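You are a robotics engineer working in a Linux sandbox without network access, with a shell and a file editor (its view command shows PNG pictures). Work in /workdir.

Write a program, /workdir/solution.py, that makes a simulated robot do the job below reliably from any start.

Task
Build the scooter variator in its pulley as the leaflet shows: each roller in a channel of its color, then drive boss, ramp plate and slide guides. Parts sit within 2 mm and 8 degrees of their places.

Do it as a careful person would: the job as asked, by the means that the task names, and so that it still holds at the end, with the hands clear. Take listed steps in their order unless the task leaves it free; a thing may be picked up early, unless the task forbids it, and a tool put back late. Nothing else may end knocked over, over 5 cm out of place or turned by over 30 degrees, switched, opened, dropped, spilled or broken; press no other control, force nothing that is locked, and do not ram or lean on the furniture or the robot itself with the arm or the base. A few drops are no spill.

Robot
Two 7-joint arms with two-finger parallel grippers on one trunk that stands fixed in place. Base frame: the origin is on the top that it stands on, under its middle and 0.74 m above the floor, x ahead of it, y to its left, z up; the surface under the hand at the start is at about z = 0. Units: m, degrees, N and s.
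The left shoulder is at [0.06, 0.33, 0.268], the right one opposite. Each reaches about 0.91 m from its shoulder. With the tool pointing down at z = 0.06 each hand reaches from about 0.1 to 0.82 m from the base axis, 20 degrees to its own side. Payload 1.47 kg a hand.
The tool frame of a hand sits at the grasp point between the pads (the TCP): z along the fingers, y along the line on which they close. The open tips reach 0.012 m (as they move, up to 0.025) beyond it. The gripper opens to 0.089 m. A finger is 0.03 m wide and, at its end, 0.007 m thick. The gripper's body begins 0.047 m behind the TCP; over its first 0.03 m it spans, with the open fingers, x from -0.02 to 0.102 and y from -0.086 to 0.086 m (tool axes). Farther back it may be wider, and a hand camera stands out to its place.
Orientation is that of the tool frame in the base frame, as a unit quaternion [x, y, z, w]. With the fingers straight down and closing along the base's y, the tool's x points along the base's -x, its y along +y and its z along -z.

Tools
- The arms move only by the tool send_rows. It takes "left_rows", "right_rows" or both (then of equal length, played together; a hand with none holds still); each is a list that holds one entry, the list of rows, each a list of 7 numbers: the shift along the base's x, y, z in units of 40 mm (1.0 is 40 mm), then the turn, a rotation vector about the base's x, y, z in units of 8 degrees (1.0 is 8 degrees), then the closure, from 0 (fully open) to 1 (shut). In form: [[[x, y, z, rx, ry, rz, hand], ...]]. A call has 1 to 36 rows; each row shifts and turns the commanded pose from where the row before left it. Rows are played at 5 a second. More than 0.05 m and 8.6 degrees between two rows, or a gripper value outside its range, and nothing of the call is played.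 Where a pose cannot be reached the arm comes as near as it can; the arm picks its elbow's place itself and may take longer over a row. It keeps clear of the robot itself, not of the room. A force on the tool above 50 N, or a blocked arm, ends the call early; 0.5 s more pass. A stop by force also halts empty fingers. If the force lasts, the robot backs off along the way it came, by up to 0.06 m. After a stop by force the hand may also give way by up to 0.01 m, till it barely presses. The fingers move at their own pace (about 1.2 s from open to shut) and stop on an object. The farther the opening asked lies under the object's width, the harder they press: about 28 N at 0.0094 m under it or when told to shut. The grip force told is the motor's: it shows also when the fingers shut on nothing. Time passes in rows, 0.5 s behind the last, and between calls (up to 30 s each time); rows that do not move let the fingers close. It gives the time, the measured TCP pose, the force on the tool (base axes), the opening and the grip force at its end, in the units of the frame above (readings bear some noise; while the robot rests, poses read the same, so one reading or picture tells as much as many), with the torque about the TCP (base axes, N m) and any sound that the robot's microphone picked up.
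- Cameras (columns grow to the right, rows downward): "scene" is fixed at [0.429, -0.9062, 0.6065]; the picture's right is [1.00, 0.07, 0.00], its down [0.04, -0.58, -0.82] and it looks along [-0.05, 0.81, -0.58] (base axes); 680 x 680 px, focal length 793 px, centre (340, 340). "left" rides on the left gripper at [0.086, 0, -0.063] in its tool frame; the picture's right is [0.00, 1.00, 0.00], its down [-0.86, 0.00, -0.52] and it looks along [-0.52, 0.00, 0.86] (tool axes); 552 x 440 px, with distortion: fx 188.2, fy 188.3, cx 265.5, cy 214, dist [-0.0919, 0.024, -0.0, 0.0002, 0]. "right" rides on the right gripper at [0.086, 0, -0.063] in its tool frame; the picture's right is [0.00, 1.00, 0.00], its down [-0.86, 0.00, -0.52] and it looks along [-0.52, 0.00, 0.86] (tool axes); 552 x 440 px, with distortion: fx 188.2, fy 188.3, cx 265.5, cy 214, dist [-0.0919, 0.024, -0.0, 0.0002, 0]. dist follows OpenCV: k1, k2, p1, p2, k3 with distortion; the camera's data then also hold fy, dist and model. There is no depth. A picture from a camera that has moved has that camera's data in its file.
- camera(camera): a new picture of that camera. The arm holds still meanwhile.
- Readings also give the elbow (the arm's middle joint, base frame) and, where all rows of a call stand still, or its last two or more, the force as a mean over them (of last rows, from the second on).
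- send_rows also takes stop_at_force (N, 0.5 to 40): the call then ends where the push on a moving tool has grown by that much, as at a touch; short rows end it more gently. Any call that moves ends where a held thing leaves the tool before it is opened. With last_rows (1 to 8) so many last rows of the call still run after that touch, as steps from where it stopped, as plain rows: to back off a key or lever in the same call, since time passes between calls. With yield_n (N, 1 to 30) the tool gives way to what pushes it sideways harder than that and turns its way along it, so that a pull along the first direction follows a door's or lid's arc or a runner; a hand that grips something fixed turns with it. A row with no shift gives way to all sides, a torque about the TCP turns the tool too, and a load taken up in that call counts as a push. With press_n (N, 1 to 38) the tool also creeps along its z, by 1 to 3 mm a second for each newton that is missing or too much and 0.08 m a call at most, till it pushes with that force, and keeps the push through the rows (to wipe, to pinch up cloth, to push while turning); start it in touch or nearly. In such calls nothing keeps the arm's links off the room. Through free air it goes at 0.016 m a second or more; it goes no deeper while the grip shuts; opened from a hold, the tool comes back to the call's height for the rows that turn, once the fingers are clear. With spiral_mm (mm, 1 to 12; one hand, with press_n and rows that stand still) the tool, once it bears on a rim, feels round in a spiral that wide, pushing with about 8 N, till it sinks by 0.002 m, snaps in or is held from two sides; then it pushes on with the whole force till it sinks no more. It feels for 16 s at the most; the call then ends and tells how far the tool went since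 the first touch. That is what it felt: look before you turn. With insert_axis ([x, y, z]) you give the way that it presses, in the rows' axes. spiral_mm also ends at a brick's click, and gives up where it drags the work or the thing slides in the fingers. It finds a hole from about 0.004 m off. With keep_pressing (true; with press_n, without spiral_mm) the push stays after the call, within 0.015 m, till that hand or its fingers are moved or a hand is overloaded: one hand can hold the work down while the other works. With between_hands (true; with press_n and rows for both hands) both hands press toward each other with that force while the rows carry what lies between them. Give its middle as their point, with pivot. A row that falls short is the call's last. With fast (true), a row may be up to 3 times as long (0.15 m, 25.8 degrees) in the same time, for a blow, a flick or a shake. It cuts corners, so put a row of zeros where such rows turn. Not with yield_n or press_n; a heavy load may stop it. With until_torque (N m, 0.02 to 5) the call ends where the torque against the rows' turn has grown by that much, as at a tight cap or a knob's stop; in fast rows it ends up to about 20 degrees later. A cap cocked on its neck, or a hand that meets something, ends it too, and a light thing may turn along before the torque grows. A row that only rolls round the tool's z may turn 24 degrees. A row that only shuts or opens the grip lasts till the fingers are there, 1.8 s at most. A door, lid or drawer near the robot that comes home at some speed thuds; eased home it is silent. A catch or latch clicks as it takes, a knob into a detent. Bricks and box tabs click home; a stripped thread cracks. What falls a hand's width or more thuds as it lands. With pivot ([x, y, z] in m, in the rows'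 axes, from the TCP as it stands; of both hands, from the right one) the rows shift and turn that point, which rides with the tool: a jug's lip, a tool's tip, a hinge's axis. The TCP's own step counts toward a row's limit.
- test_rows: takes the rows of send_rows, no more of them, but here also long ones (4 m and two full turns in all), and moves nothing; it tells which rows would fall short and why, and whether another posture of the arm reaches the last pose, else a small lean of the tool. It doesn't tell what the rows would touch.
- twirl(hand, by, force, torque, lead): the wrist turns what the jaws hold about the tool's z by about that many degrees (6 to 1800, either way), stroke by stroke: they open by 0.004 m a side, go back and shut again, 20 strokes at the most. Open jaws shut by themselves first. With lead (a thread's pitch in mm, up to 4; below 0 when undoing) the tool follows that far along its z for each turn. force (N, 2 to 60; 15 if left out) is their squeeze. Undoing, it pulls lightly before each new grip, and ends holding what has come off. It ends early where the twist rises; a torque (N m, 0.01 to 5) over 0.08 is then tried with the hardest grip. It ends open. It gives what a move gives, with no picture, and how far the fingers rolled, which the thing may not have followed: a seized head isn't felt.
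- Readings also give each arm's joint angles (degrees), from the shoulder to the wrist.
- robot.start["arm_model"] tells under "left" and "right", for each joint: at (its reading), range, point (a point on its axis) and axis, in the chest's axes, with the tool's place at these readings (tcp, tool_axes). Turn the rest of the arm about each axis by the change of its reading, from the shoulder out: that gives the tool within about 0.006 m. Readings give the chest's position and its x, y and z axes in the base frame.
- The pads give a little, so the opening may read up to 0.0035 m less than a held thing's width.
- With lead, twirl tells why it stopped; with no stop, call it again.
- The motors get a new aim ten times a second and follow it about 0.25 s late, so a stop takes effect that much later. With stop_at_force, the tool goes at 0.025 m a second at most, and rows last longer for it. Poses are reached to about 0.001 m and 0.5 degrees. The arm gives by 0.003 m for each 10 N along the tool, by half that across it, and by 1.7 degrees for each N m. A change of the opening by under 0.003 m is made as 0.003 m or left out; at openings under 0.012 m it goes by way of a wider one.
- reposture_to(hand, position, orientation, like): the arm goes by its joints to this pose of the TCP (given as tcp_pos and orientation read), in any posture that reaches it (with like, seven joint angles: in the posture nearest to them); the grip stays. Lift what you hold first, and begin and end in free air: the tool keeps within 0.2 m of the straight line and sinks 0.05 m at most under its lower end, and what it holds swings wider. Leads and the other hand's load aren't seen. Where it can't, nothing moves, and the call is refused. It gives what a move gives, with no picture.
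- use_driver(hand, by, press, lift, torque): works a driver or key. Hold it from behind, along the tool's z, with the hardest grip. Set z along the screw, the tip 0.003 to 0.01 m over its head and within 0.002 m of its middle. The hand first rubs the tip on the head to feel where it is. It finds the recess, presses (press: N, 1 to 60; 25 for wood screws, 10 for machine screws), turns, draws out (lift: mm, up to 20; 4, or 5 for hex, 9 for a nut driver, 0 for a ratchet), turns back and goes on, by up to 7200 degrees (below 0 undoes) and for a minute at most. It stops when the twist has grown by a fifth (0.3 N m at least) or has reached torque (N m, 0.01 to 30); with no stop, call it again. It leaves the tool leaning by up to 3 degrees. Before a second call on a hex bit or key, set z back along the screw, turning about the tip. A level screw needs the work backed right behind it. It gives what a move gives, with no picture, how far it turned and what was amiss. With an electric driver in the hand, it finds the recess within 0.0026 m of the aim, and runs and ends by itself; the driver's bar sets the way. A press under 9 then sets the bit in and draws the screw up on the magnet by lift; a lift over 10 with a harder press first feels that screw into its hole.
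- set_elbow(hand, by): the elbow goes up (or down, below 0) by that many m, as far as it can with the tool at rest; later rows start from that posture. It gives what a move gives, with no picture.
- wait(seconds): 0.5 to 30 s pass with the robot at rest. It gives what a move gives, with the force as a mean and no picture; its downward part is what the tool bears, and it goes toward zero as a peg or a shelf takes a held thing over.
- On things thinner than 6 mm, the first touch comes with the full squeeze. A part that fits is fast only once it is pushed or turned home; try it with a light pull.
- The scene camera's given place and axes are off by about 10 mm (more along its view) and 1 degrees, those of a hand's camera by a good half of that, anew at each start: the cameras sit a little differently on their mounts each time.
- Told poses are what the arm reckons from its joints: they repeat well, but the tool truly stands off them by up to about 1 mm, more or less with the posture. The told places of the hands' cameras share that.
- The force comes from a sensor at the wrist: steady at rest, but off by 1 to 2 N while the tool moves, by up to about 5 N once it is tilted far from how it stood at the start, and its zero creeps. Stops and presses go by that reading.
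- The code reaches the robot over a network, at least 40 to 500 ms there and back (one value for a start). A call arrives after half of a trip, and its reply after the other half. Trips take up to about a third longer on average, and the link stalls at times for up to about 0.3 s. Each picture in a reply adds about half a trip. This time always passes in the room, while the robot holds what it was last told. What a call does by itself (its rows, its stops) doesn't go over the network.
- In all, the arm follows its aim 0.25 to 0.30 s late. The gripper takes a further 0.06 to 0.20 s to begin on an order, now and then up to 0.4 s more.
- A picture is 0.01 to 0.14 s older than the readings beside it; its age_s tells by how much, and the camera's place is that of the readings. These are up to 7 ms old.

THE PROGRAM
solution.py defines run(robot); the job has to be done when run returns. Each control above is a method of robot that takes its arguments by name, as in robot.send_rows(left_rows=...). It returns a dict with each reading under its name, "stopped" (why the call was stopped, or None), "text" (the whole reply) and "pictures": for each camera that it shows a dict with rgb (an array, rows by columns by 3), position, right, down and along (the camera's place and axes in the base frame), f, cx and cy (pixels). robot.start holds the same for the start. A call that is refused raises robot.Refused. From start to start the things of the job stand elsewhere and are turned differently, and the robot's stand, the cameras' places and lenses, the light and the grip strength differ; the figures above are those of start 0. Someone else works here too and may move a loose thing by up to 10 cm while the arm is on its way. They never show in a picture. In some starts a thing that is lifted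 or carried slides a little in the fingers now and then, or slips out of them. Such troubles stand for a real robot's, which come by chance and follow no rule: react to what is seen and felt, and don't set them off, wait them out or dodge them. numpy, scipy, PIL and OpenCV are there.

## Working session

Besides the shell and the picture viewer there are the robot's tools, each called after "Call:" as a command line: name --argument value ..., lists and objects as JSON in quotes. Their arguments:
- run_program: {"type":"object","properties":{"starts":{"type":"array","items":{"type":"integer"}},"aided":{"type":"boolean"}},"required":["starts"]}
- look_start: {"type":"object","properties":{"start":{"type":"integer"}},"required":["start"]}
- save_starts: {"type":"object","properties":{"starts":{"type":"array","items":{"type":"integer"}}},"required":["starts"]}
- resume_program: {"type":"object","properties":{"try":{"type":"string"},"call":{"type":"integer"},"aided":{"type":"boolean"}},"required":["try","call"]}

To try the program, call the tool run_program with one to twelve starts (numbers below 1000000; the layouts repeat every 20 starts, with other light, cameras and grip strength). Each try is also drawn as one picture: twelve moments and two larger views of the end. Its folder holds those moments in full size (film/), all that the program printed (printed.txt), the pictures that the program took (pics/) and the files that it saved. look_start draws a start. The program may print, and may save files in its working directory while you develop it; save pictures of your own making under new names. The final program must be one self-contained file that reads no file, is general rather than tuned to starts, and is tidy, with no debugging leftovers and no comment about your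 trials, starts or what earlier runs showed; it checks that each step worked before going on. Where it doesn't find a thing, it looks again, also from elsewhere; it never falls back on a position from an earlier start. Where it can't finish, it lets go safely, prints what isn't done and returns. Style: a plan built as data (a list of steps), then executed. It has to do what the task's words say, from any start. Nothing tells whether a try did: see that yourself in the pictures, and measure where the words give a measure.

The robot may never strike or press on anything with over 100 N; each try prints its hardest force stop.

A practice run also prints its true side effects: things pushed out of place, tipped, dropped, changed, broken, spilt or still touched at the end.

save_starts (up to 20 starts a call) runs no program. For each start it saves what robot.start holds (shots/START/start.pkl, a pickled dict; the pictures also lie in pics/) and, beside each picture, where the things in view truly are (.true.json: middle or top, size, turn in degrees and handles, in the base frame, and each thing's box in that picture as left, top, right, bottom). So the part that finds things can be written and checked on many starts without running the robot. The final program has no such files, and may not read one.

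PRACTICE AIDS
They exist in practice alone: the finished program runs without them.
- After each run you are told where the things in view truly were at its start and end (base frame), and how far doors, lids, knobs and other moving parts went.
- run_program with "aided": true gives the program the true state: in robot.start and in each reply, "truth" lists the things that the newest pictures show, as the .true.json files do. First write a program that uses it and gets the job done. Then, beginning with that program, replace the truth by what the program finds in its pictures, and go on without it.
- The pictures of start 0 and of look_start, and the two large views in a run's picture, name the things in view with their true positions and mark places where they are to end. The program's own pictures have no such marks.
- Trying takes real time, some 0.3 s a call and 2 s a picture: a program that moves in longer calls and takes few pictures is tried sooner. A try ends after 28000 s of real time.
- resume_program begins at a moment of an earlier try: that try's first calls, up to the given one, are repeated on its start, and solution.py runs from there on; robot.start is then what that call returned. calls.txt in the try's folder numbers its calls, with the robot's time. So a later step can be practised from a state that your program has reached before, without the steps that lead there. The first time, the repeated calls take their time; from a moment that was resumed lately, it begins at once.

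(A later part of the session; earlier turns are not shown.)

```bash
cd /workdir; cat src/40_hand.py src/45_grips.py src/50_checks.py
```

```text
# ---------------------------------------------------------------- moving a hand
# A pose is (x, y, z, yaw, lean): the TCP, the heading in which the camera looks, and the
# tool's turn from upright about the line on which the fingers close.

DOWN = np.diag([-1.0, 1.0, -1.0])
FULL_OPENING, FINGER_HALF_WIDTH, CARRY_Z, CLEAR_Z = 0.089, 0.015, 0.071, 0.12
UPPER_ARM, FOREARM, WRIST_OFFSET, FLANGE = 0.298, 0.351, 0.076, 0.247
HAND_BALLS = np.array([
    (0, 0, -0.07, 0.028), (0, 0.035, -0.07, 0.028), (0, -0.035, -0.07, 0.028),
    (0, 0.02, -0.105, 0.04), (0, -0.02, -0.105, 0.04), (0, 0, -0.15, 0.046), (0, 0, -0.2, 0.048),
    (0, 0, -0.25, 0.052), (0.088, 0, -0.068, 0.024), (0.06, 0, -0.09, 0.014),
    (-0.042, 0.015, -0.09, 0.027), (-0.042, -0.015, -0.09, 0.027)])


def tool_axes(poses):
    return turn("z", poses[..., 3]) @ DOWN @ turn("y", poses[..., 4])


def tool_frame(pose):
    return frame(tool_axes(pose), pose[:3])


def pose_of(tool):
    yaw = bearing(tool[:3, 1]) - 90
    return np.r_[tool[:3, 3], wrap(yaw), np.degrees(np.arctan2(-tool[:3, 2] @ polar(1, yaw), -tool[2, 2]))]


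def raised(pose, by):
    return pose + [0, 0, by, 0, 0]


def alike(pose, other):
    return (abs(wrap(pose - other)) < [0.015, 0.015, 0.015, 45, 10]).all()


def hand_balls(opening):
    """Balls (x, y, z, radius) in the tool frame that together cover the hand."""
    pad, tip = opening / 2, finger_reach(opening)
    finger = [(x, pad + radius, tip - back, radius)
              for radius, back, count in ((0.0005, 0.0005, 2), (0.0035, 0.0035, 6), (0.0045, 0.011, 5),
                                          (0.007, 0.019, 3), (0.008, 0.032, 2))
              for x in np.linspace(-1, 1, count) * (FINGER_HALF_WIDTH - radius)] + [(0, pad + 0.018, tip - 0.055, 0.017)]
    return np.vstack([HAND_BALLS, finger, np.multiply(finger, [1, -1, 1, 1])])


def ball_centres(poses, balls):
    return poses[..., None, :3] + balls[:, :3] @ np.swapaxes(tool_axes(poses), -1, -2)


def in_steps(poses, step, degrees):
    """The way through the poses, from the first on, in steps no longer than these."""
    result = []
    for start, end in zip(poses, poses[1:]):
        change = np.r_[end[:3] - start[:3], wrap(end[3:] - start[3:])]
        count = int(np.ceil(max(norm(change[:3]) / step, norm(change[3:]) / degrees, 1)))
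        result.append(start + change * np.arange(1, count + 1)[:, None] / count)
    return np.vstack(result)


def arc(centre, start, end, past_back, least, most=np.inf):
    """Points from start to end that wind round the centre, within these radii between the ends."""
    offsets = np.array([start, end]) - centre
    first, sweep = bearing(offsets[0]), bearing(offsets[1]) - bearing(offsets[0])
    sweep -= past_back * np.copysign(360, sweep)
    share = np.linspace(0, 1, max(5, int(abs(sweep) / 25) + 2))
    radii = norm(offsets[0]) * (1 - share) + norm(offsets[1]) * share
    radii[1:-1] = radii[1:-1].clip(least, most)
    return centre + polar(radii, first + sweep * share)[:, :2]


class Hand:
    def __init__(self, robot, side):
        self.robot, self.side, self.shoulder = robot, side, SHOULDERS[side]
        self.mount, self.calibrated = np.zeros(6), False
        self.setbacks = 0       # how often it has failed to take over the work
        self.closure = 0.0
        self.load = None        # the Load between the fingers
        self.read(robot.start)

    def read(self, reply):
        orientation = Rotation.from_quat(reply[f"{self.side}_orientation"])
        self.tool = frame(orientation.as_matrix(), reply[f"{self.side}_tcp_pos"])
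        self.pose = pose_of(self.tool)
        self.opening, self.joints = reply[f"{self.side}_gripper_width"], reply[f"{self.side}_joint angles"]
        self.force = np.array(reply[f"{self.side}_wrist_force"])  # dbg
        if self.load and (self.opening < 0.006 or "left the tool" in (reply["stopped"] or "")):
            name, self.load = self.load.kind.name, None
            raise Dropped(f"the {name} slipped out of the fingers")

    def view_in(self, reply):
        return View(reply["pictures"][self.side], self.mount, self.tool, self.opening)

    def look(self):
        return self.view_in(self.robot.camera(camera=self.side))

    def rows(self, poses):
        axes = Rotation.from_matrix(np.concatenate([[self.tool[:3, :3]], tool_axes(poses)]))
        shifts = np.diff(np.vstack([self.pose[:3], poses[:, :3]]), axis=0) / 0.04
        turns = (axes[1:] * axes[:-1].inv()).as_rotvec(degrees=True) / 8
        return np.column_stack([shifts, turns, np.full(len(poses), self.closure)]).tolist()

    def send(self, rows, **options):
        """Plays the rows; returns why the robot stopped early, if it did."""
        for first in range(0, len(rows), 36):
            reply = self.robot.send_rows(**{f"{self.side}_rows": [rows[first:first + 36]]}, **options)
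            self.read(reply)
            if reply["stopped"]:
                return reply["stopped"]

    def still(self, count):
        return [[0.0] * 6 + [self.closure]] * count

    def move(self, *poses, step=0.035, rest=1, **options):
        step = step if self.load is None else min(step, 0.02)
        return self.send(self.rows(in_steps([self.pose, *poses], step, 8)) + self.still(rest), **options)

    def follow(self, way):
        """Goes along a way through free air, in legs if the hand is empty; returns whether it arrived."""
        poses = in_steps([self.pose, *way], 0.035, 8)
        for leg in [way] if self.load else np.array_split(poses, np.ceil(len(poses) / 10)):
            if self.move(*leg):
                return False
            if abs(self.joints[2]) > 15 and not self.load and self.lowest(self.pose) > CARRY_Z + 0.012:
                self.raise_elbow()
        return norm(self.pose[:3] - way[-1, :3]) < 0.008

    def raise_elbow(self):
        """Brings the elbow, which strays aside as the arm moves, back over the line to the wrist."""
        posture = np.multiply(self.joints, [1, 1, 0, 1, 0, 1, 1]) + self.joints[2] * np.eye(7)[0]
        orientation = Rotation.from_matrix(self.tool[:3, :3]).as_quat()
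        with suppress(self.robot.Refused):
            self.read(self.robot.reposture_to(hand=self.side, position=self.pose[:3].tolist(),
                                              orientation=orientation.tolist(), like=posture.tolist()))

    def feel_to(self, pose, force):
        """Moves slowly to the pose; returns whether a touch stopped it."""
        return bool(self.move(pose, step=0.003, rest=0, stop_at_force=force))

    def home_in(self, pose):
        """Comes down on the pose in stages, each making up for what the last one missed."""
        for height in (0.006, 0.003, 0.0):
            self.move(raised(pose, height), step=0.015, rest=2)

    def set_opening(self, opening):
        self.closure = float(np.clip(1 - opening / FULL_OPENING, 0, 1))
        self.send(self.still(1))

    def reaches(self, poses):
        rows = self.rows(np.array(poses))
        return "every row is in reach" in self.robot.test_rows(**{f"{self.side}_rows": [rows]})["text"].lower()

    def roll(self, poses):
        """The wrist's last joint, roughly: 0 has the camera on the side away from the shoulder."""
        return wrap(poses[..., 3] - bearing(poses[..., :3] - self.shoulder) - 180)

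    def winding(self):
        """The present roll; near half a turn, only the joint tells which way round it goes."""
        joint = self.joints[6] * np.sign(self.shoulder[1])
        return joint + wrap(self.roll(self.pose) - joint)

    def wrist(self, poses):
        """With the elbow up: the wrist's place from the shoulder, and the shoulder's from the tool's axis."""
        along = tool_axes(poses)[..., 2]
        inward = self.shoulder - (poses[..., :3] - FLANGE * along)
        aside = inward - (inward * along).sum(-1, keepdims=True) * along
        return WRIST_OFFSET * aside / norm(aside)[..., None] - inward, aside

    def elbow(self, poses):
        wrist, _ = self.wrist(poses)
        stretch = norm(wrist)
        opening = np.arccos(np.clip((UPPER_ARM ** 2 + stretch ** 2 - FOREARM ** 2) / (2 * UPPER_ARM * stretch), -1, 1))
        rise = np.arcsin(wrist[..., 2] / stretch) + opening
        return self.shoulder + polar(UPPER_ARM * np.cos(rise), bearing(wrist), UPPER_ARM * np.sin(rise))

    def slack(self, poses):
        """How far the poses are from the arm's limits: below 0 is out of reach, 1 is easy."""
        wrist, aside = self.wrist(poses)
        roll = np.degrees(np.arccos(np.clip(-(tool_axes(poses)[..., 0] * aside).sum(-1) / norm(aside), -1, 1)))
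        return np.minimum.reduce([(norm(wrist) - 0.135) / 0.04, (0.642 - norm(wrist)) / 0.04, (156 - roll) / 40,
                                  (norm(aside) - 0.12) / 0.04, np.ones_like(roll)])

    def balls(self):
        balls = hand_balls(FULL_OPENING * (1 - self.closure) if self.load is None else self.opening)
        return balls if self.load is None else np.vstack([balls, self.load.balls()])

    def lowest(self, pose):
        balls = self.balls()
        return (ball_centres(pose, balls)[:, 2] - balls[:, 3]).min()

    def aloft(self, pose, z=CARRY_Z):
        """The pose, raised till all of the hand and its load is above z."""
        return raised(pose, max(0.0, z - self.lowest(pose)))

    def ways(self, start, goal, gate=None):
        """Ways that lead up, across and down to the goal: round the shoulder, or straight.

        With a gate (centre, radius), the first ones stay outside that circle for as long as they can."""
        for height in (CARRY_Z, 0.15, 0.29):
            ends = np.array([self.aloft(start, height), self.aloft(goal, height)])
            wide, close, tight = (arc(self.shoulder[:2], *ends[:, :2], False, *radii)
                                  for radii in ((0.23, np.inf), (0.23, 0.28), (0.17, 0.17)))
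            tracks = [wide, np.linspace(*ends[:, :2], 5), close] + [tight] * (height > 0.2)
            if gate and height == CARRY_Z:
                centre, radius = gate
                entry = centre + polar(radius, bearing(goal[:2] - centre))[:2]
                rounds = [arc(centre, start[:2], entry, past_back, radius) for past_back in (False, True)]
                tracks = [np.vstack([track, goal[:2]]) for track in sorted(rounds, key=len)] + tracks
            ends[:, 3] = self.roll(ends)
            for track in tracks:
                lengths = np.r_[0, np.cumsum(norm(np.diff(track, axis=0)) + 1e-6)]
                way = ends[0] + (ends[1] - ends[0]) * lengths[:, None] / lengths[-1]
                way[:, :2] = track
                way[:, 3] += bearing(way[:, :3] - self.shoulder) + 180
                yield np.vstack([way, goal])


# ---------------------------------------------------------------- holding a part

@dataclass(frozen=True)
class Pinch:
    """A place where the pads can hold a part, in the part's frame."""
    width: float
    face: np.ndarray            # points midway between the two faces that the pads press on
    depth: float                # how far the finger tips go beyond the middle of these
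    line: tuple = None          # along which the fingers close; None is any line across the part's z
    collar: tuple = ()          # (radius, z) of rings that stand out beside the pads
    headings: tuple = tuple(range(0, 360, 30))      # from which it is taken if it stands and has no line
    cost: float = 0.0
    give: float = 0.0015        # by how much the opening may read less than the width


def on_axis(low, high):
    return lattice([0], [0], np.linspace(low, high, 6)) * MM


# The first pinch of each shape is the one with which it is seated; those askew get it out of a tight spot.
ASKEW = (-68, -45, -22, 22, 45, 68)
PINCHES = {
    "roller": [Pinch(0.015, ring(0.0085, 0, 24), 0.0, (0, 0, 1)),
               Pinch(0.020, on_axis(-6, 6), 0.003),
               Pinch(0.018, on_axis(-6, 6) - [0, 0.0075, 0], 0.003, cost=4),
               *(Pinch(0.024, on_axis(-4, 4), 0.003, turn("y", askew) @ UP, cost=2) for askew in ASKEW)],
    "boss": [Pinch(0.020, on_axis(38, 47), 0.0065, collar=((0.016, 0.034),)),
             Pinch(0.026, on_axis(4, 24), 0.004, collar=((0.016, 0.034),)),
             Pinch(0.032, on_axis(32.5, 34), 0.006),
             Pinch(0.050, ring(0.008, 0.025, 24), 0.004, (0, 0, 1), cost=2)],
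    "plate": [Pinch(0.032, on_axis(12, 17), 0.004, collar=((0.021, 0.009), (0.028, 0.009)),
                    headings=tuple(lattice([0, 120, 240], [0, -25, 25]).sum(1)), give=0.0035)],
    "guide": [Pinch(0.017, lattice([-5, 0, 5], [0], [7, 10, 13]) * MM, 0.0035, (0, 1, 0)),
              Pinch(0.015, lattice([0], [-6, 0, 6], [7, 10, 13]) * MM, 0.0035, (1, 0, 0)),
              Pinch(0.015, lattice([-3, 1, 5], [-3.5, 3.5], [7.5]) * MM, 0.002, (0, 0, 1)),
              *(Pinch(0.022, on_axis(6, 12), 0.003, polar(1, askew), cost=2) for askew in ASKEW)],
}
LEANS = (-22, -12, 0, 12, 24, 36, 50)


@dataclass
class Load:
    kind: Kind
    where: np.ndarray   # the part's frame in the tool frame

    @property
    def points(self):
        return carry(self.where, corners(self.kind.solids))

    def balls(self):
        return np.column_stack([self.points[::3], np.full(len(self.points[::3]), 0.001)])

    def pose_for(self, where):
        return pose_of(where @ np.linalg.inv(self.where))


@dataclass
class Grasp:
    pose: np.ndarray
    pinch: Pinch
    opening: float

    def took(self, opening, squarely):
        """Whether fingers that stopped at this opening hold the part."""
        least, most = (-self.pinch.give, 0.0007) if squarely else (-0.011, 0.011)
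        return opening > 0.007 and least < opening - self.pinch.width < most


def load_of(kind, tool, where):
    """What a tool holds that has closed on a part. The pads centre it and square it up."""
    held = np.linalg.inv(tool) @ where
    if kind.shape == "roller" and abs(held[1, 2]) > 0.9:
        held[:3, :3], held[1, 3] = DOWN @ LYING, 0.0
    elif where[2, 2] > 0.998 and abs(tool[2, 2]) > 0.999 and kind.shape != "roller":
        yaw = bearing(where[:3, 0]) - pose_of(tool)[3]
        held[:3, :3], held[1, 3] = DOWN @ turn("z", 90 * round(yaw / 90) if kind is GUIDE else yaw), 0.0
    return Load(kind, held)


def tilt_of(kind, rise):
    """How far a part is from the attitude in which it is seated, from the rise of its own z."""
    angle = np.degrees(np.arccos(np.clip(rise, -1, 1)))
    return abs(angle - 90) if kind.shape == "roller" else angle


def pinch_poses(kind, pinch, where, direct, astray):
    """The poses that put the pads on a pinch, and how well each holds it.

    The direct ones hold the part so that it can go straight into the pulley."""
    if pinch.line is None:
        upright = abs(where[2, 2]) > 0.96
        yaws = bearing(where[:3, 0 if upright else 2]) + np.array(pinch.headings if upright else (0, 180))
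    else:
        line = where[:3, :3] @ pinch.line
        yaws = bearing(line) + np.array([90, -90] if abs(line[2]) < 0.45 else [])
    if not direct:
        choices = LEANS, span(0.01, 0.005), np.arange(-0.009, 0.003, 0.001) if astray else span(0.005, 0.0025)
    elif kind.shape == "roller":
        choices = LEANS[:-1], span(0.008, 0.004), [0, -0.002, -0.004]
    else:
        choices = [0], [0], [0]
    yaw, lean, aside, deeper = lattice(yaws, *choices).T
    reach, poses = finger_reach(pinch.width), np.column_stack([np.zeros((len(yaw), 3)), yaw, lean])
    axes = tool_axes(poses)
    offsets = np.column_stack([aside, 0 * aside, pinch.depth + deeper - reach])
    poses[:, :3] = carry(where, pinch.face.mean(0)) + np.einsum("nij,nj->ni", axes, offsets)

    def in_tool(points):
        return np.moveaxis((carry(where, points) - poses[:, None, :3]) @ axes, -1, 0)

    x, _, z = in_tool(pinch.face)
    cover = ((abs(x) < FINGER_HALF_WIDTH - 0.0015) & (z < reach - 0.0018)).mean(1)
    for radius, height in pinch.collar:
        x, y, z = in_tool(ring(radius, height, 36))
        cover[((abs(x) < FINGER_HALF_WIDTH + 0.001) & (z < reach + 0.001) & (abs(y) > pinch.width / 2)).any(1)] = 0
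    return poses[cover > 0.15], (2 * np.sqrt(cover) - 40 * abs(aside) - pinch.cost)[cover > 0.15]


def awkwardness(kind, pinch, where, poses):
    """For each grasp: how far from upright the part stays, and how far it falls, when set down at its best lean."""
    ups = tool_axes(lattice([0], [0], [0], [0], np.linspace(LEANS[0], LEANS[-1], 19)))[:, 2].T
    points = (carry(where, corners(kind.solids)[::5]) - poses[:, None, :3]) @ tool_axes(poses)
    tips = lattice([-FINGER_HALF_WIDTH, FINGER_HALF_WIDTH], [0], [finger_reach(pinch.width)])
    fall = ((points @ ups).min(1) - (tips @ ups).min(0)).clip(0)
    return (tilt_of(kind, where[:3, 2] @ tool_axes(poses) @ ups) / 15 + 130 * fall).min(1)


# ---------------------------------------------------------------- the seats

@dataclass(frozen=True)
class Seat:
    origin: tuple       # where the part's frame comes, for a seat at angle 0 in the pulley's frame
    turns: tuple        # its axes there, all alike by its symmetry
    entry: float        # the height above that from which it can touch the pulley
    force: float        # with which it is felt into place
    leeway: float       # how far above its place it may be let go


SEATS = {
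    "roller": Seat((0.038, 0, 0.045), tuple(turn("z", flip) @ turn("y", lean) @ LYING
                                            for flip in (0, 180) for lean in (0, 12, -12)), 0.008, 4, 0.0015),
    "boss": Seat((0, 0, 0.016), tuple(turn("z", range(0, 360, 30))), 0.033, 12, 0.018),
    "plate": Seat((0, 0, 0.0455), tuple(turn("z", FINS)), 0.017, 6, 0.0025),
    "guide": Seat((GUIDE_RADIUS, 0, 0.0487), (np.eye(3),), 0.014, 5, 0.0025),
}


# ---------------------------------------------------------------- checking the work
# seat is a frame on the pulley's axis, at the mat's height, with x towards the part's place.

PLATE_TOP, GUIDE_TOP = 0.054, 0.0637
SEATED_RADIUS = {"roller": 0.030, "guide": GUIDE_RADIUS}
# For a part on the pulley: the height at which it shows, its least width, the widest gap in its colour,
# and how far out it is looked for.
LUMPS = {"roller": (0.041, 0.0135, 0.006, 0.062), "plate": (0.056, 0.033, 0.0, 0.16), "guide": (0.060, 0.0125, 0.004, 0.056)}


def share(view, material, points):
    """How much of these points, as far as they are seen, shows the material."""
    values = view.shows(material, points)
    return np.nansum(values) / max(np.isfinite(values).sum(), 1)


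def covered(view, spot):
    return share(view, "gold", carry(pulley_frame(spot), ring(0.036, PLATE_TOP, 36))) > 0.6


def roller_sits(view, seat, kind):
    """Whether a roller lies at the foot of this channel, and between its walls."""
    angle, across = lattice(np.radians([-48, -25, 0, 25]), [-0.005, 0, 0.005]).T
    top = carry(seat, np.column_stack([0.030 + 0.01 * np.sin(angle), across, 0.036 + 0.01 * np.cos(angle)]))
    walls = carry(seat, lattice([0.026, 0.030, 0.034], [-0.0105, 0.0105], [0.040]))
    shares = [share(view, kind.material, points) for points in (top[:3], top[3:], walls)]
    if not (shares[0] < 0.2 or (shares[0] > 0.8 and shares[1] > 0.7 and shares[2] < 0.15)): print("    roller?", np.round(shares, 2))  # dbg
    return shares[0] > 0.3 and shares[1] > 0.58 and shares[2] < 0.3


def boss_sits(view, seat):
    """Whether the boss's bright end, with its dark hole, shows over the bore."""
    hole, end = (np.median(view.sample(view.colours[..., 1], carry(seat, ring(radius, 0.066, 16))))
                 for radius in (0.003, 0.0078))
    if 0.7 < end / (2 * hole + 0.35) < 1.5: print("    boss?", hole, end)  # dbg
    return end > 2 * hole + 0.35


def plate_sits(view, spot):
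    """Whether the plate's three notches lie round the fins."""
    plate, agreeing = fit_plate(view, pulley_frame(spot) @ frame(SEATS["plate"].turns[0], SEATS["plate"].origin))
    offsets = np.array(list(notch_offsets(spot, plate).values()))
    print("    plate sits", agreeing, (offsets * 1000).round(2).tolist())  # dbg
    return agreeing >= 35 and abs(offsets).max() < 0.002


def notch_taken(view, seat):
    """Whether something hides the plate on both sides of this notch."""
    return share(view, "gold", carry(seat, lattice(GUIDE_RADIUS + span(0.004, 0.002), [-0.007, 0.007], [PLATE_TOP]))) < 0.4


def guide_misses(view, seat):
    """How far a guide's top edges show from their places, where the plate is behind them."""
    rows = [((GUIDE_RADIUS + x, side * 0.0085, GUIDE_TOP), (0, -side, 0), (1, 0, 0))
            for side in (-1, 1) for x in (-0.005, -0.0035, -0.002)]
    edges = Edges.repeated(rows, [0])
    eye = carry(np.linalg.inv(seat), view.position)
    shows, pixels, _ = edges.find(view, seat, 5)
    found = carry(np.linalg.inv(seat), view.at_height(pixels, seat[2, 3] + GUIDE_TOP))
    misses = np.where(shows, ((found - edges.points) * edges.outward).sum(1), 0.01)
    return np.median(misses[((eye - edges.points) * edges.outward).sum(1) > 0].reshape(-1, 3), axis=1)


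def lumps(view, kind, spot):
    """The parts of this kind that show on the pulley, in their seats or not."""
    z, width, gap, radius = LUMPS[kind.shape]
    mask, cell = view.looks[kind.material] * view.clear, MM if kind is PLATE else MM / 2
    ticks = span(radius, cell)
    cells = carry(pulley_frame(spot), lattice(ticks, ticks, [z])).reshape(len(ticks), -1, 3)
    plan = np.uint8((view.sample(mask, cells) > 0.5) & (norm(cells[..., :2] - spot[:2]) < radius))
    plan = cv2.morphologyEx(plan, cv2.MORPH_CLOSE, np.ones((int(gap / cell) | 1,) * 2))
    cv2.drawContours(plan, cv2.findContours(plan, cv2.RETR_EXTERNAL, cv2.CHAIN_APPROX_NONE)[0], -1, 1, -1)
    disc = cv2.getStructuringElement(cv2.MORPH_ELLIPSE, (int(width / cell) | 1,) * 2)
    count, labels = cv2.connectedComponents(cv2.morphologyEx(plan, cv2.MORPH_OPEN, disc))
    for k in range(1, count):
        centre, nearest = cells[labels == k].mean(0), norm(cells[labels == k][:, :2] - spot[:2]).min()
        if nearest < 0.05 if kind is PLATE else 0.018 < norm(centre[:2] - spot[:2]) < radius - 0.005:
            yield Part(kind, centre, 0.0, astray=True)


def hidden_colours(view, spot):
    """An image that is 1 where the mat, a mark or a roller should show and does not, and -1 where one shows."""
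    roller = 0.9 * corners(SHAPES["roller"][:1]) @ LYING.T + [SEATED_RADIUS["roller"], 0, 0.036]
    patches = [roller[roller[:, 2] > 0.038], lattice([0.0575, 0.0595], [-0.0055, 0.0055], [RIM_Z]),
               lattice([0.044, 0.051], [-0.004, 0.004], [0.032])]
    due = np.uint8(view.without(stand_outline(spot, RIM_Z)).clear)
    shows = np.clip(view.looks["red"] + view.looks["gold"] + due * view.looks["ground"], 0, 1)
    for patch, axes in itertools.product(patches, turn("z", range(0, 360, 60))):
        cv2.fillConvexPoly(due, cv2.convexHull(np.int32(view.project(carry(pulley_frame(spot), patch @ axes.T)))), 1)
    return np.float32(view.clear * (due * (1 - shows) - shows))


def boss_on_pulley(views, spot):
    """The frame of a boss that stands or lies on the filled pulley, found by what it hides; else None."""
    hull = np.vstack([ring(radius, z, 12) for radius, z in ((0.0125, -0.025), (0.0145, 0.008), (0.0095, 0.025))])
    images = [cv2.resize(hidden_colours(view, spot), None, fx=0.5, fy=0.5, interpolation=cv2.INTER_AREA) for view in views]

    def axes(poses):
        return turn("z", poses[..., 3]) @ turn("x", poses[..., 4])

    def evidence(poses):
        points = (poses[:, None, :3] + hull @ np.swapaxes(axes(poses), -1, -2)).clip([-1, -1, RIM_Z])
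        return sum(np.array([image[cv2.fillConvexPoly(np.zeros(image.shape, np.uint8), cv2.convexHull(pixels), 1) > 0].sum()
                             for pixels in np.int32(view.project(points) / 2)]) for view, image in zip(views, images))

    xs, ys = (middle + span(0.056, 0.008) for middle in spot[:2])
    poses = np.vstack([[*spot[:2], 0.041, 0, 0], lattice(xs, ys, [0.071], [0], [0, 180]),
                       lattice(xs, ys, [0.06], range(0, 360, 30), [35, 60, 85])])
    for step in (0.004, 0.002, 0.002, 0.001):
        nudges = step * lattice(*[(-1, 0, 1)] * 5) * [1, 1, 0.5, 3000, 3000]
        poses = np.vstack([pose + nudges for pose in poses[np.argsort(-evidence(poses))[:int(2000 * step)]]])
    scores = evidence(poses) / len(views)
    best = poses[scores.argmax()]
    print("    boss on pulley?", (carry(np.linalg.inv(pulley_frame(spot)), best[:3]) * 1000).round(1), best[3:].round(), round(scores.max()))  # dbg
    return frame(axes(best), best[:3]) @ frame(origin=-0.025 * UP) if scores.max() > 25 and best[2] > 0.048 else None
```

```bash
cd /workdir; sed -n 1,350p src/60_shop.py
```

```text
# ---------------------------------------------------------------- the work

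@dataclass(frozen=True)
class Step:
    kind: Kind
    angle: float = 0.0      # where its seat lies round the pulley

    def __str__(self):
        return self.kind.name + (f" at {self.angle:.0f} degrees" if self.kind not in (BOSS, PLATE) else "")


PLAN = [*(Step(RED, angle) for angle in CHANNELS["red"]),
        *(Step(YELLOW, angle) for angle in CHANNELS["yellow"]),
        Step(BOSS),
        Step(PLATE),
        *(Step(GUIDE, angle) for angle in FINS)]
TRIES_PER_STEP = 12

CELL = 0.01
CELLS = lattice(np.arange(0, 0.85, CELL), span(0.85, CELL), [0]).reshape(85, -1, 3)
ALL_ROUND = np.arange(0, 360, 20)


class Workshop:
    def __init__(self, robot):
        self.robot = robot
        self.hands = [Hand(robot, side) for side in HANDS]
        self.hand = self.room = self.pulley = None      # the working hand, the Room, the pulley's spot
        self.parts, self.done = [], set()
        self.touched = False        # the work may have changed since it was last checked
        self.misses = Counter()     # how often a hand has found no way to a step's seat
        self.bare = np.zeros(CELLS.shape[:2], bool)

    def sector(self, step):
        """The frame on the pulley's axis whose x points to the step's seat."""
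        return pulley_frame(self.pulley) @ frame(turn("z", step.angle))

    def seats(self, step):
        seat = SEATS[step.kind.shape]
        return [self.sector(step) @ frame(axes, seat.origin) for axes in seat.turns]

    def mark(self, step, done):
        self.done = self.done | {step} if done else self.done - {step}

    # ------------------------------------------------------------ getting about

    def posts(self, but=None):
        """What stands on the mat, but for one part; for a part astray, the pulley in detail."""
        posts = [part.post for part in self.parts if part is not but and part.doubt < DOUBTFUL and not part.astray]
        if but is None or not but.astray:
            return posts + [(*self.pulley[:2], *size) for size in STAND]
        relief = [(0, 0, 0.06, 0.0405), (0, 0, 0.02, HUB_Z), *((0.0585, a, 0.002, RIM_Z) for a in range(0, 360, 5)),
                  *((r, a, 0.0015, FIN_Z) for r, a in lattice([0.0475, 0.052, 0.056], FINS))]
        for step in self.done:
            relief += {"roller": [(0.03, step.angle, 0.009, 0.046)], "boss": [(0, 0, 0.016, 0.05), (0, 0, 0.01, 0.066)],
                       "plate": [(0, 0, 0.053, PLATE_TOP), (0, 0, 0.016, 0.064)],
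                       "guide": [(GUIDE_RADIUS, step.angle, 0.0105, GUIDE_TOP)]}[step.kind.shape]
        return posts + [(*carry(pulley_frame(self.pulley), polar(r, a))[:2], *size) for r, a, *size in relief]

    def gaps(self, poses, balls, posts=(), leaflet_margin=LEAFLET_MARGIN):
        return (self.room.gap(ball_centres(poses, balls), posts, leaflet_margin) - balls[:, 3]).min(-1)

    def slack(self, hand, poses):
        """How far the arm is from its own limits, from the wall and from the other arm."""
        flange = poses[..., :3] - FLANGE * tool_axes(poses)[..., 2]
        return np.minimum.reduce([hand.slack(poses), (self.room.wall_gap(hand.elbow(poses)) - 0.08) / 0.04,
                                  (norm((flange - self.other(hand).shoulder)[..., :2]) - 0.175) / 0.06])

    def ease(self, hand, poses):
        """How well the poses suit the arm: below 0 not at all, 1 at best."""
        return np.minimum(self.slack(hand, poses), self.gaps(poses, HAND_BALLS) / 0.015)

    def roominess(self, hand, places):
        """The ease with which the upright hand works at these places, from any side."""
        yaws = bearing(places - hand.shoulder)[:, None] + 180 + span(110, 55)
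        poses = np.concatenate([places[:, None].repeat(yaws.shape[1], 1), np.stack([yaws, 0 * yaws], -1)], -1)
        return self.ease(hand, poses).min(-1)

    def ways(self, hand, goal, gate):
        """The ways to a pose that keep clear of the room and of the arm's limits."""
        balls = hand.balls()
        for way in hand.ways(hand.pose, goal, gate):
            poses = np.vstack([way[0], in_steps(way, 0.02, 10)])
            if all(spare.min() >= min(0.0, spare[0]) for spare in (self.gaps(poses, balls), self.slack(hand, poses))):
                yield way

    def travel(self, hand, options, gate=None):
        """Goes to the first pose of the first option whose poses are all in reach; returns its index."""
        refused = []
        fresh = (index for index, poses in enumerate(options)
                 if not any(alike(poses[0], options[other][0]) for other in refused))
        plain = ((index, way) for index in itertools.islice(fresh, 60)
                 for way in itertools.islice(self.ways(hand, options[index][0], gate), 3 if gate else 1))
        detours = ((index, way) for index in itertools.islice(refused, 2) for way in self.ways(hand, options[index][0], None))
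        for index, way in itertools.chain(itertools.islice(plain, 15), detours):
            if hand.reaches([*way[1:], *options[index][1:]]):
                if not hand.follow(way):
                    raise Failed(f"the {hand.side} hand was stopped on its way")
                return index
            refused.append(index)
        raise NoWay(f"the {hand.side} hand finds no way")

    def visit(self, hand, poses, merit=0.0):
        """Goes to the one of these poses that is best to reach."""
        ease = self.ease(hand, poses)
        merit = merit + ease - abs(hand.roll(poses) - hand.roll(hand.pose)) / 300
        self.travel(hand, [[poses[i]] for i in np.argsort(-merit) if ease[i] > 0])

    def park(self, hand):
        """Swings the arm up and outward, as far as the room lets it."""
        out, radius, roll = lattice(np.arange(-45, 121, 15), [0.25, 0.4], [-45, 45]).T
        headings = np.sign(hand.shoulder[1]) * out
        places = hand.shoulder * [1, 1, 0] + polar(radius, headings, 0.62 - 0.65 * radius)
        self.visit(hand, np.column_stack([places, headings + 180 + roll, 0 * roll]), out / 30 + 5 * radius)

    def other(self, hand):
        return next(other for other in self.hands if other is not hand)

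    def take_over(self, hand):
        """Makes this the working hand, with the other out of its way."""
        try:
            if hand is not self.hand:
                self.park(self.other(hand))
                self.hand = hand
            if not hand.calibrated:
                self.calibrate(hand)
        except Failed:
            hand.setbacks += 1
            raise

    # ------------------------------------------------------------ looking

    def apart(self, view, kind):
        """The view without the pulley and its stand, if a part of this kind would blend with them."""
        return view.without(stand_outline(self.pulley, np.inf)) if kind in (BOSS, GUIDE) else view

    def note(self, view):
        """Remembers the bare mat and the loose parts that the view shows."""
        mat, steep = view.shows("mat", CELLS), norm((CELLS - view.position)[..., :2]) < 1.3 * view.position[2]
        self.bare = np.where(steep & np.isfinite(mat), mat > 0.5, self.bare)
        self.parts = [part for part in self.parts if not gone(view, part)]
        for part in (part for kind in KINDS for part in blobs(self.apart(view, kind), kind)):
            if norm(part.position[:2] - self.pulley[:2]) < 0.082 or not self.room.holds(view, part.position):
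                continue
            known = [other for other in self.parts if other.kind is part.kind
                     and norm((other.position - part.position)[:2]) < part.kind.radius + 0.012]
            if not known:
                self.parts.append(part)
            elif part.doubt < known[0].doubt + 0.05 and known[0].where is None:
                known[0].position, known[0].doubt = part.position, part.doubt

    def look_round(self):
        """Finds the leaflet and the pulley, while the wrists unwind for one view after another."""
        views = [hand.view_in(self.robot.start) for hand in self.hands]
        swings = [-np.copysign(45, hand.winding()) for hand in self.hands]
        for _ in range(4):
            for hand, swing in zip(self.hands, swings):
                hand.move(hand.pose + [0, 0, 0, swing, 0])
                views.append(hand.look())
            leaflet, leaflet_fit = find_leaflet(views)
            pulley, pulley_fit = spot_pulley(views, lattice(np.arange(0.1, 0.7, 0.006), span(0.6, 0.006), [0]))
            print("  first look", leaflet.round(3), round(leaflet_fit, 2), pulley.round(3), round(pulley_fit, 2))  # dbg
            if leaflet_fit > 1.8 and pulley_fit > 2.6:
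                break
        if min(leaflet_fit, pulley_fit) < 1.2:
            raise Failed("the leaflet and the pulley are not seen")
        self.room, self.pulley = Room(leaflet), np.r_[pulley, 0.0]
        for view in views:
            self.room.note_mat(view)
        for view in views:
            self.note(view)

    def calibrate(self, hand):
        """Looks at the pulley from several sides, to learn how the camera sits on the hand."""
        views, spots = [], []
        centre, yaws, rim_only = self.pulley, np.arange(0, 120, 3), Step(PLATE) in self.done
        for k, roll in enumerate(np.linspace(100, -100, 5) * (1 if hand.roll(hand.pose) > 0 else -1)):
            radius, aside, twist = lattice([0.04, 0.02], np.arange(-180, 180, 30), [-30, 0, 30]).T
            places = polar(radius, 144 * k + aside, (0.115, 0.145)[k % 2]) + [*centre[:2], 0]
            poses = np.column_stack([places, bearing(places - hand.shoulder) + 180 + roll + twist, 0 * twist])
            try:
                self.visit(hand, poses, 30 * radius - abs(aside) / 200 - abs(twist) / 100)
            except NoWay:
                continue
            view = hand.look()
            spot, fit = match_marks(view, centre, 0.03, yaws, rim_only, span(0.016, 0.008))
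            if fit > 0.3:
                views.append(view)
                spots.append(spot)
                centre, yaws = spots[0], spots[0][2] + span(9, 3)
        if len(views) < 3:
            raise Failed("the pulley's marks are not seen")
        spot, mount, agreeing = fit_pulley(views, spots, hand.mount, rim_only)
        print("  calibrated", hand.side, spot.round(4), mount.round(4), agreeing, len(views))  # dbg
        if self.other(hand).calibrated:
            spot[2] = self.pulley[2] + wrap(spot[2] - self.pulley[2], 120)
        self.pulley, hand.mount = spot, mount
        if agreeing < (25 if rim_only else 60):
            raise Failed("the pulley's marks are not seen clearly")
        hand.calibrated = True
        for view in views:
            self.note(view)

    def see_pulley(self, view, rim_only):
        """Follows the pulley, which has some play in its stand; returns whether its marks are seen."""
        for reach, swing in ((0.002, 6), (0.008, 60)):
            guesses = [self.pulley, match_marks(view, self.pulley, reach, self.pulley[2] + span(swing, 3), rim_only)[0]]
            spot, _, agreeing = max((fit_pulley([view], [guess], rim_only=rim_only) for guess in guesses), key=lambda fit: fit[2])
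            print("    pulley", ((spot - self.pulley) * [1000, 1000, 1, 1000]).round(2), agreeing)  # dbg
            if agreeing >= 16:
                self.pulley = spot
                return True
        return False

    def look_at(self, hand, point, aheads=(0.08, 0.055, 0.03), yaws=ALL_ROUND, height=0.1):
        """A view of the point, with the TCP that far ahead of it. At 0.086 the camera is right above."""
        yaw, ahead, z = lattice(yaws, aheads, [height, height + 0.06]).T
        poses = np.column_stack([polar(ahead, yaw, z) + [*point[:2], 0], yaw, 0 * yaw])
        self.visit(hand, poses, 30 * ahead - 15 * z)
        return hand.look()

    def promising(self, kind):
        return [part for part in self.parts if part.kind is kind and part.doubt < DOUBTFUL and len(part.refused) < 4]

    def search(self, kind):
        """Takes pictures from high up, from one place after another, till such a part shows."""
        known = len(self.promising(kind))
        for hand, aside, yaw in itertools.product((self.hand, self.other(self.hand)), (0, 0.25), (0, 120, 240)):
            places = self.pulley[:2] + lattice(span(0.3, 0.1), span(0.3, 0.1))
            poses = np.column_stack([places, np.tile([0.28, yaw + 60 * (aside > 0), 0], (len(places), 1))])
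            try:
                self.take_over(hand)
                self.visit(hand, poses, -8 * norm(places - self.pulley[:2] - polar(aside, yaw + 60)[:2]))
            except Failed:
                continue
            view = hand.look()
            self.room.note_mat(view)
            self.note(view)
            if len(self.promising(kind)) > known:
                return

    def examine(self, hand, part):
        """Looks at a part from close by, from above and from the side; returns the view from above."""
        kind, views, points = part.kind, [], []
        for aheads in ((0.08, 0.055, 0.03), (0.0, -0.02, -0.05)):
            view = self.look_at(hand, part.position, aheads, height=0.09 + kind.radius)
            views.append(view if part.astray else self.apart(view, kind))
            patches = lumps(views[-1], kind, self.pulley) if part.astray else blobs(views[-1], kind)
            near = [seen.position for seen in patches if norm(seen.position - part.position) < 0.024 + kind.radius]
            part.position = min(near, key=lambda position: norm(position - part.position), default=part.position)
            if not near and not points:
                part.where, part.doubt = None, part.doubt + 2 * DOUBTFUL
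                self.note(views[0])
                raise Failed(f"the {kind.name} is not where it was seen")
            points.append(part.position)
        centre, miss = crossing(views, points)
        fit = identify(views, kind, centre if miss < 0.004 else points[0])
        print("    examined", (centre * 1000).round(1), round(miss * 1000, 1), (fit.where[:3, 3] * 1000).round(1), bearing(fit.where[:3, 0]).round(1), "up", fit.where[2, :3].round(2), round(fit.misfit, 3))  # dbg
        if fit.misfit > (0.6 if part.astray else 0.45):
            part.where, part.doubt = None, part.doubt + 2 * DOUBTFUL
            raise Failed(f"what seemed a {kind.name} does not look like one")
        points = carry(fit.where, corners(kind.solids))
        if share(views[0], "mat", points.mean(0) * [1, 1, 0] + ring(kind.radius + 0.012, 0.0, 16)) > 0.8:
            fit.where[2, 3] -= points[:, 2].min()
        part.where, part.doubt = fit.where, 0.0
        part.position = carry(fit.where, corners(kind.solids)).mean(0)
        part.clutter = [] if part.astray else clutter_round(views, kind, fit.where)
        self.parts = [other for other in self.parts
                      if other is part or other.kind is not kind or norm((other.position - part.position)[:2]) > kind.radius]
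        self.note(views[0])
        return views[0]

    def guide_sits(self, hand, step):
        """Whether the guide is in its place and at its height, seen from above and from the side."""
        middle, radial = self.seats(step)[0][:3, 3], self.pulley[2] + step.angle
        views = [self.look_at(hand, middle, height=0.11),
                 self.look_at(hand, middle, [0.016], radial + lattice([-90, 90], span(15, 15)).sum(1), 0.11)]
        above, aside = (guide_misses(view, self.sector(step)) for view in views)
        print("    guide", step.angle, (above * 1000).round(1), (aside * 1000).round(1))  # dbg
        return (abs(above) < 0.0025).all() and ((aside > -0.0013) & (aside < 0.0025)).all()

    def stray_boss(self):
        """The boss, if views from all round show it on top of the pulley."""
        views = []
        for yaw in range(0, 360, 60):
            with suppress(NoWay):
                views.append(self.look_at(self.hand, self.pulley, [0.0, -0.02], yaw + span(20, 20), 0.12))
        where = boss_on_pulley(views, self.pulley) if views else None
        return [] if where is None else [Part(BOSS, carry(where, 0.025 * UP), 0.0, where, astray=True)]

    def review(self, last):
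        """Checks the work after a try at a step. Whatever is unexpected gets a second look, from another side."""
        expected, yaws = set(self.done), ALL_ROUND
        for _ in range(2):
            view = self.look_at(self.hand, self.pulley, [0.055], yaws, 0.11)
            yaws = self.hand.pose[3] + np.arange(60, 301, 20)
            self.inspect(view, last)
            if self.done == expected:
                break

    def inspect(self, view, last):
        """Learns from a view down on the pulley which steps are done and what lies astray on it."""
        closed = covered(view, self.pulley)
        if not self.see_pulley(view, closed):
            raise Failed("the pulley's marks are not seen")
        self.note(view)
        boss_missing = last.kind is BOSS and last not in self.done
        covers = self.stray_boss() if boss_missing else list(lumps(view, PLATE, self.pulley))
        taken = [step for step in PLAN if step.kind is GUIDE and closed and notch_taken(view, self.sector(step))]
        for step in PLAN:
            if step.kind is GUIDE:
                self.mark(step, step in taken and self.guide_sits(self.hand, step))
            elif step.kind is PLATE:
                self.mark(step, closed and ((taken and step in self.done) or plate_sits(view, self.pulley)))
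            elif not covers:
                sector = self.sector(step)
                self.mark(step, boss_sits(view, sector) if step.kind is BOSS else roller_sits(view, sector, step.kind))

        perches = [frame(origin=0.003 * UP) @ self.seats(step)[0] for step in taken if step not in self.done]
        strays = [Part(GUIDE, where[:3, 3], 0.0, where, astray=True) for where in perches]
        if covers and Step(PLATE) not in self.done:
            strays = covers[:1]
        for kind in (GUIDE,) if Step(PLATE) in self.done else () if covers else (RED, YELLOW):
            seated = [carry(self.sector(step), [SEATED_RADIUS[kind.shape], 0, 0])
                      for step in [*self.done, *taken] if step.kind is kind]
            strays += [part for part in lumps(view, kind, self.pulley)
                       if all(norm((part.position - place)[:2]) > 0.009 for place in seated)]
        for stray, part in itertools.product(strays, self.parts):
            if part.astray and norm(part.position - stray.position) < 0.007:
                stray.refused, stray.tried = part.refused, part.tried
        self.parts = [part for part in self.parts if not part.astray] + strays
        for stray in strays: print("    astray", stray.kind.name, (carry(np.linalg.inv(pulley_frame(self.pulley)), stray.position) * 1000).round(1))  # dbg

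    # ------------------------------------------------------------ planning

    def endings(self, hand, step, load, start):
        """For each way of seating the load: the hand's pose and its merit, nan if out of reach."""
        poses = np.array([load.pose_for(seat) for seat in self.seats(step)])
        poses[:, 2] += FINGER_HALF_WIDTH * np.sin(np.radians(abs(poses[:, 4])))
        ease = self.ease(hand, poses)
        merit = ease - abs(poses[:, 4]) / 15 - abs(hand.roll(poses) - hand.roll(start)) / 600
        return poses, np.where(ease > 0, merit, np.nan)

    def grasps(self, hand, step, part, direct):
        """The hand's grasps of a part with their merits, the best first.

        Direct ones lead straight to the seat; the others set it down better first."""
        kind = part.kind
        usual = frame(ATTITUDES[kind.shape][0][0], part.position * [1, 1, kind.shape == "roller"])
        where = usual if part.where is None else part.where
```

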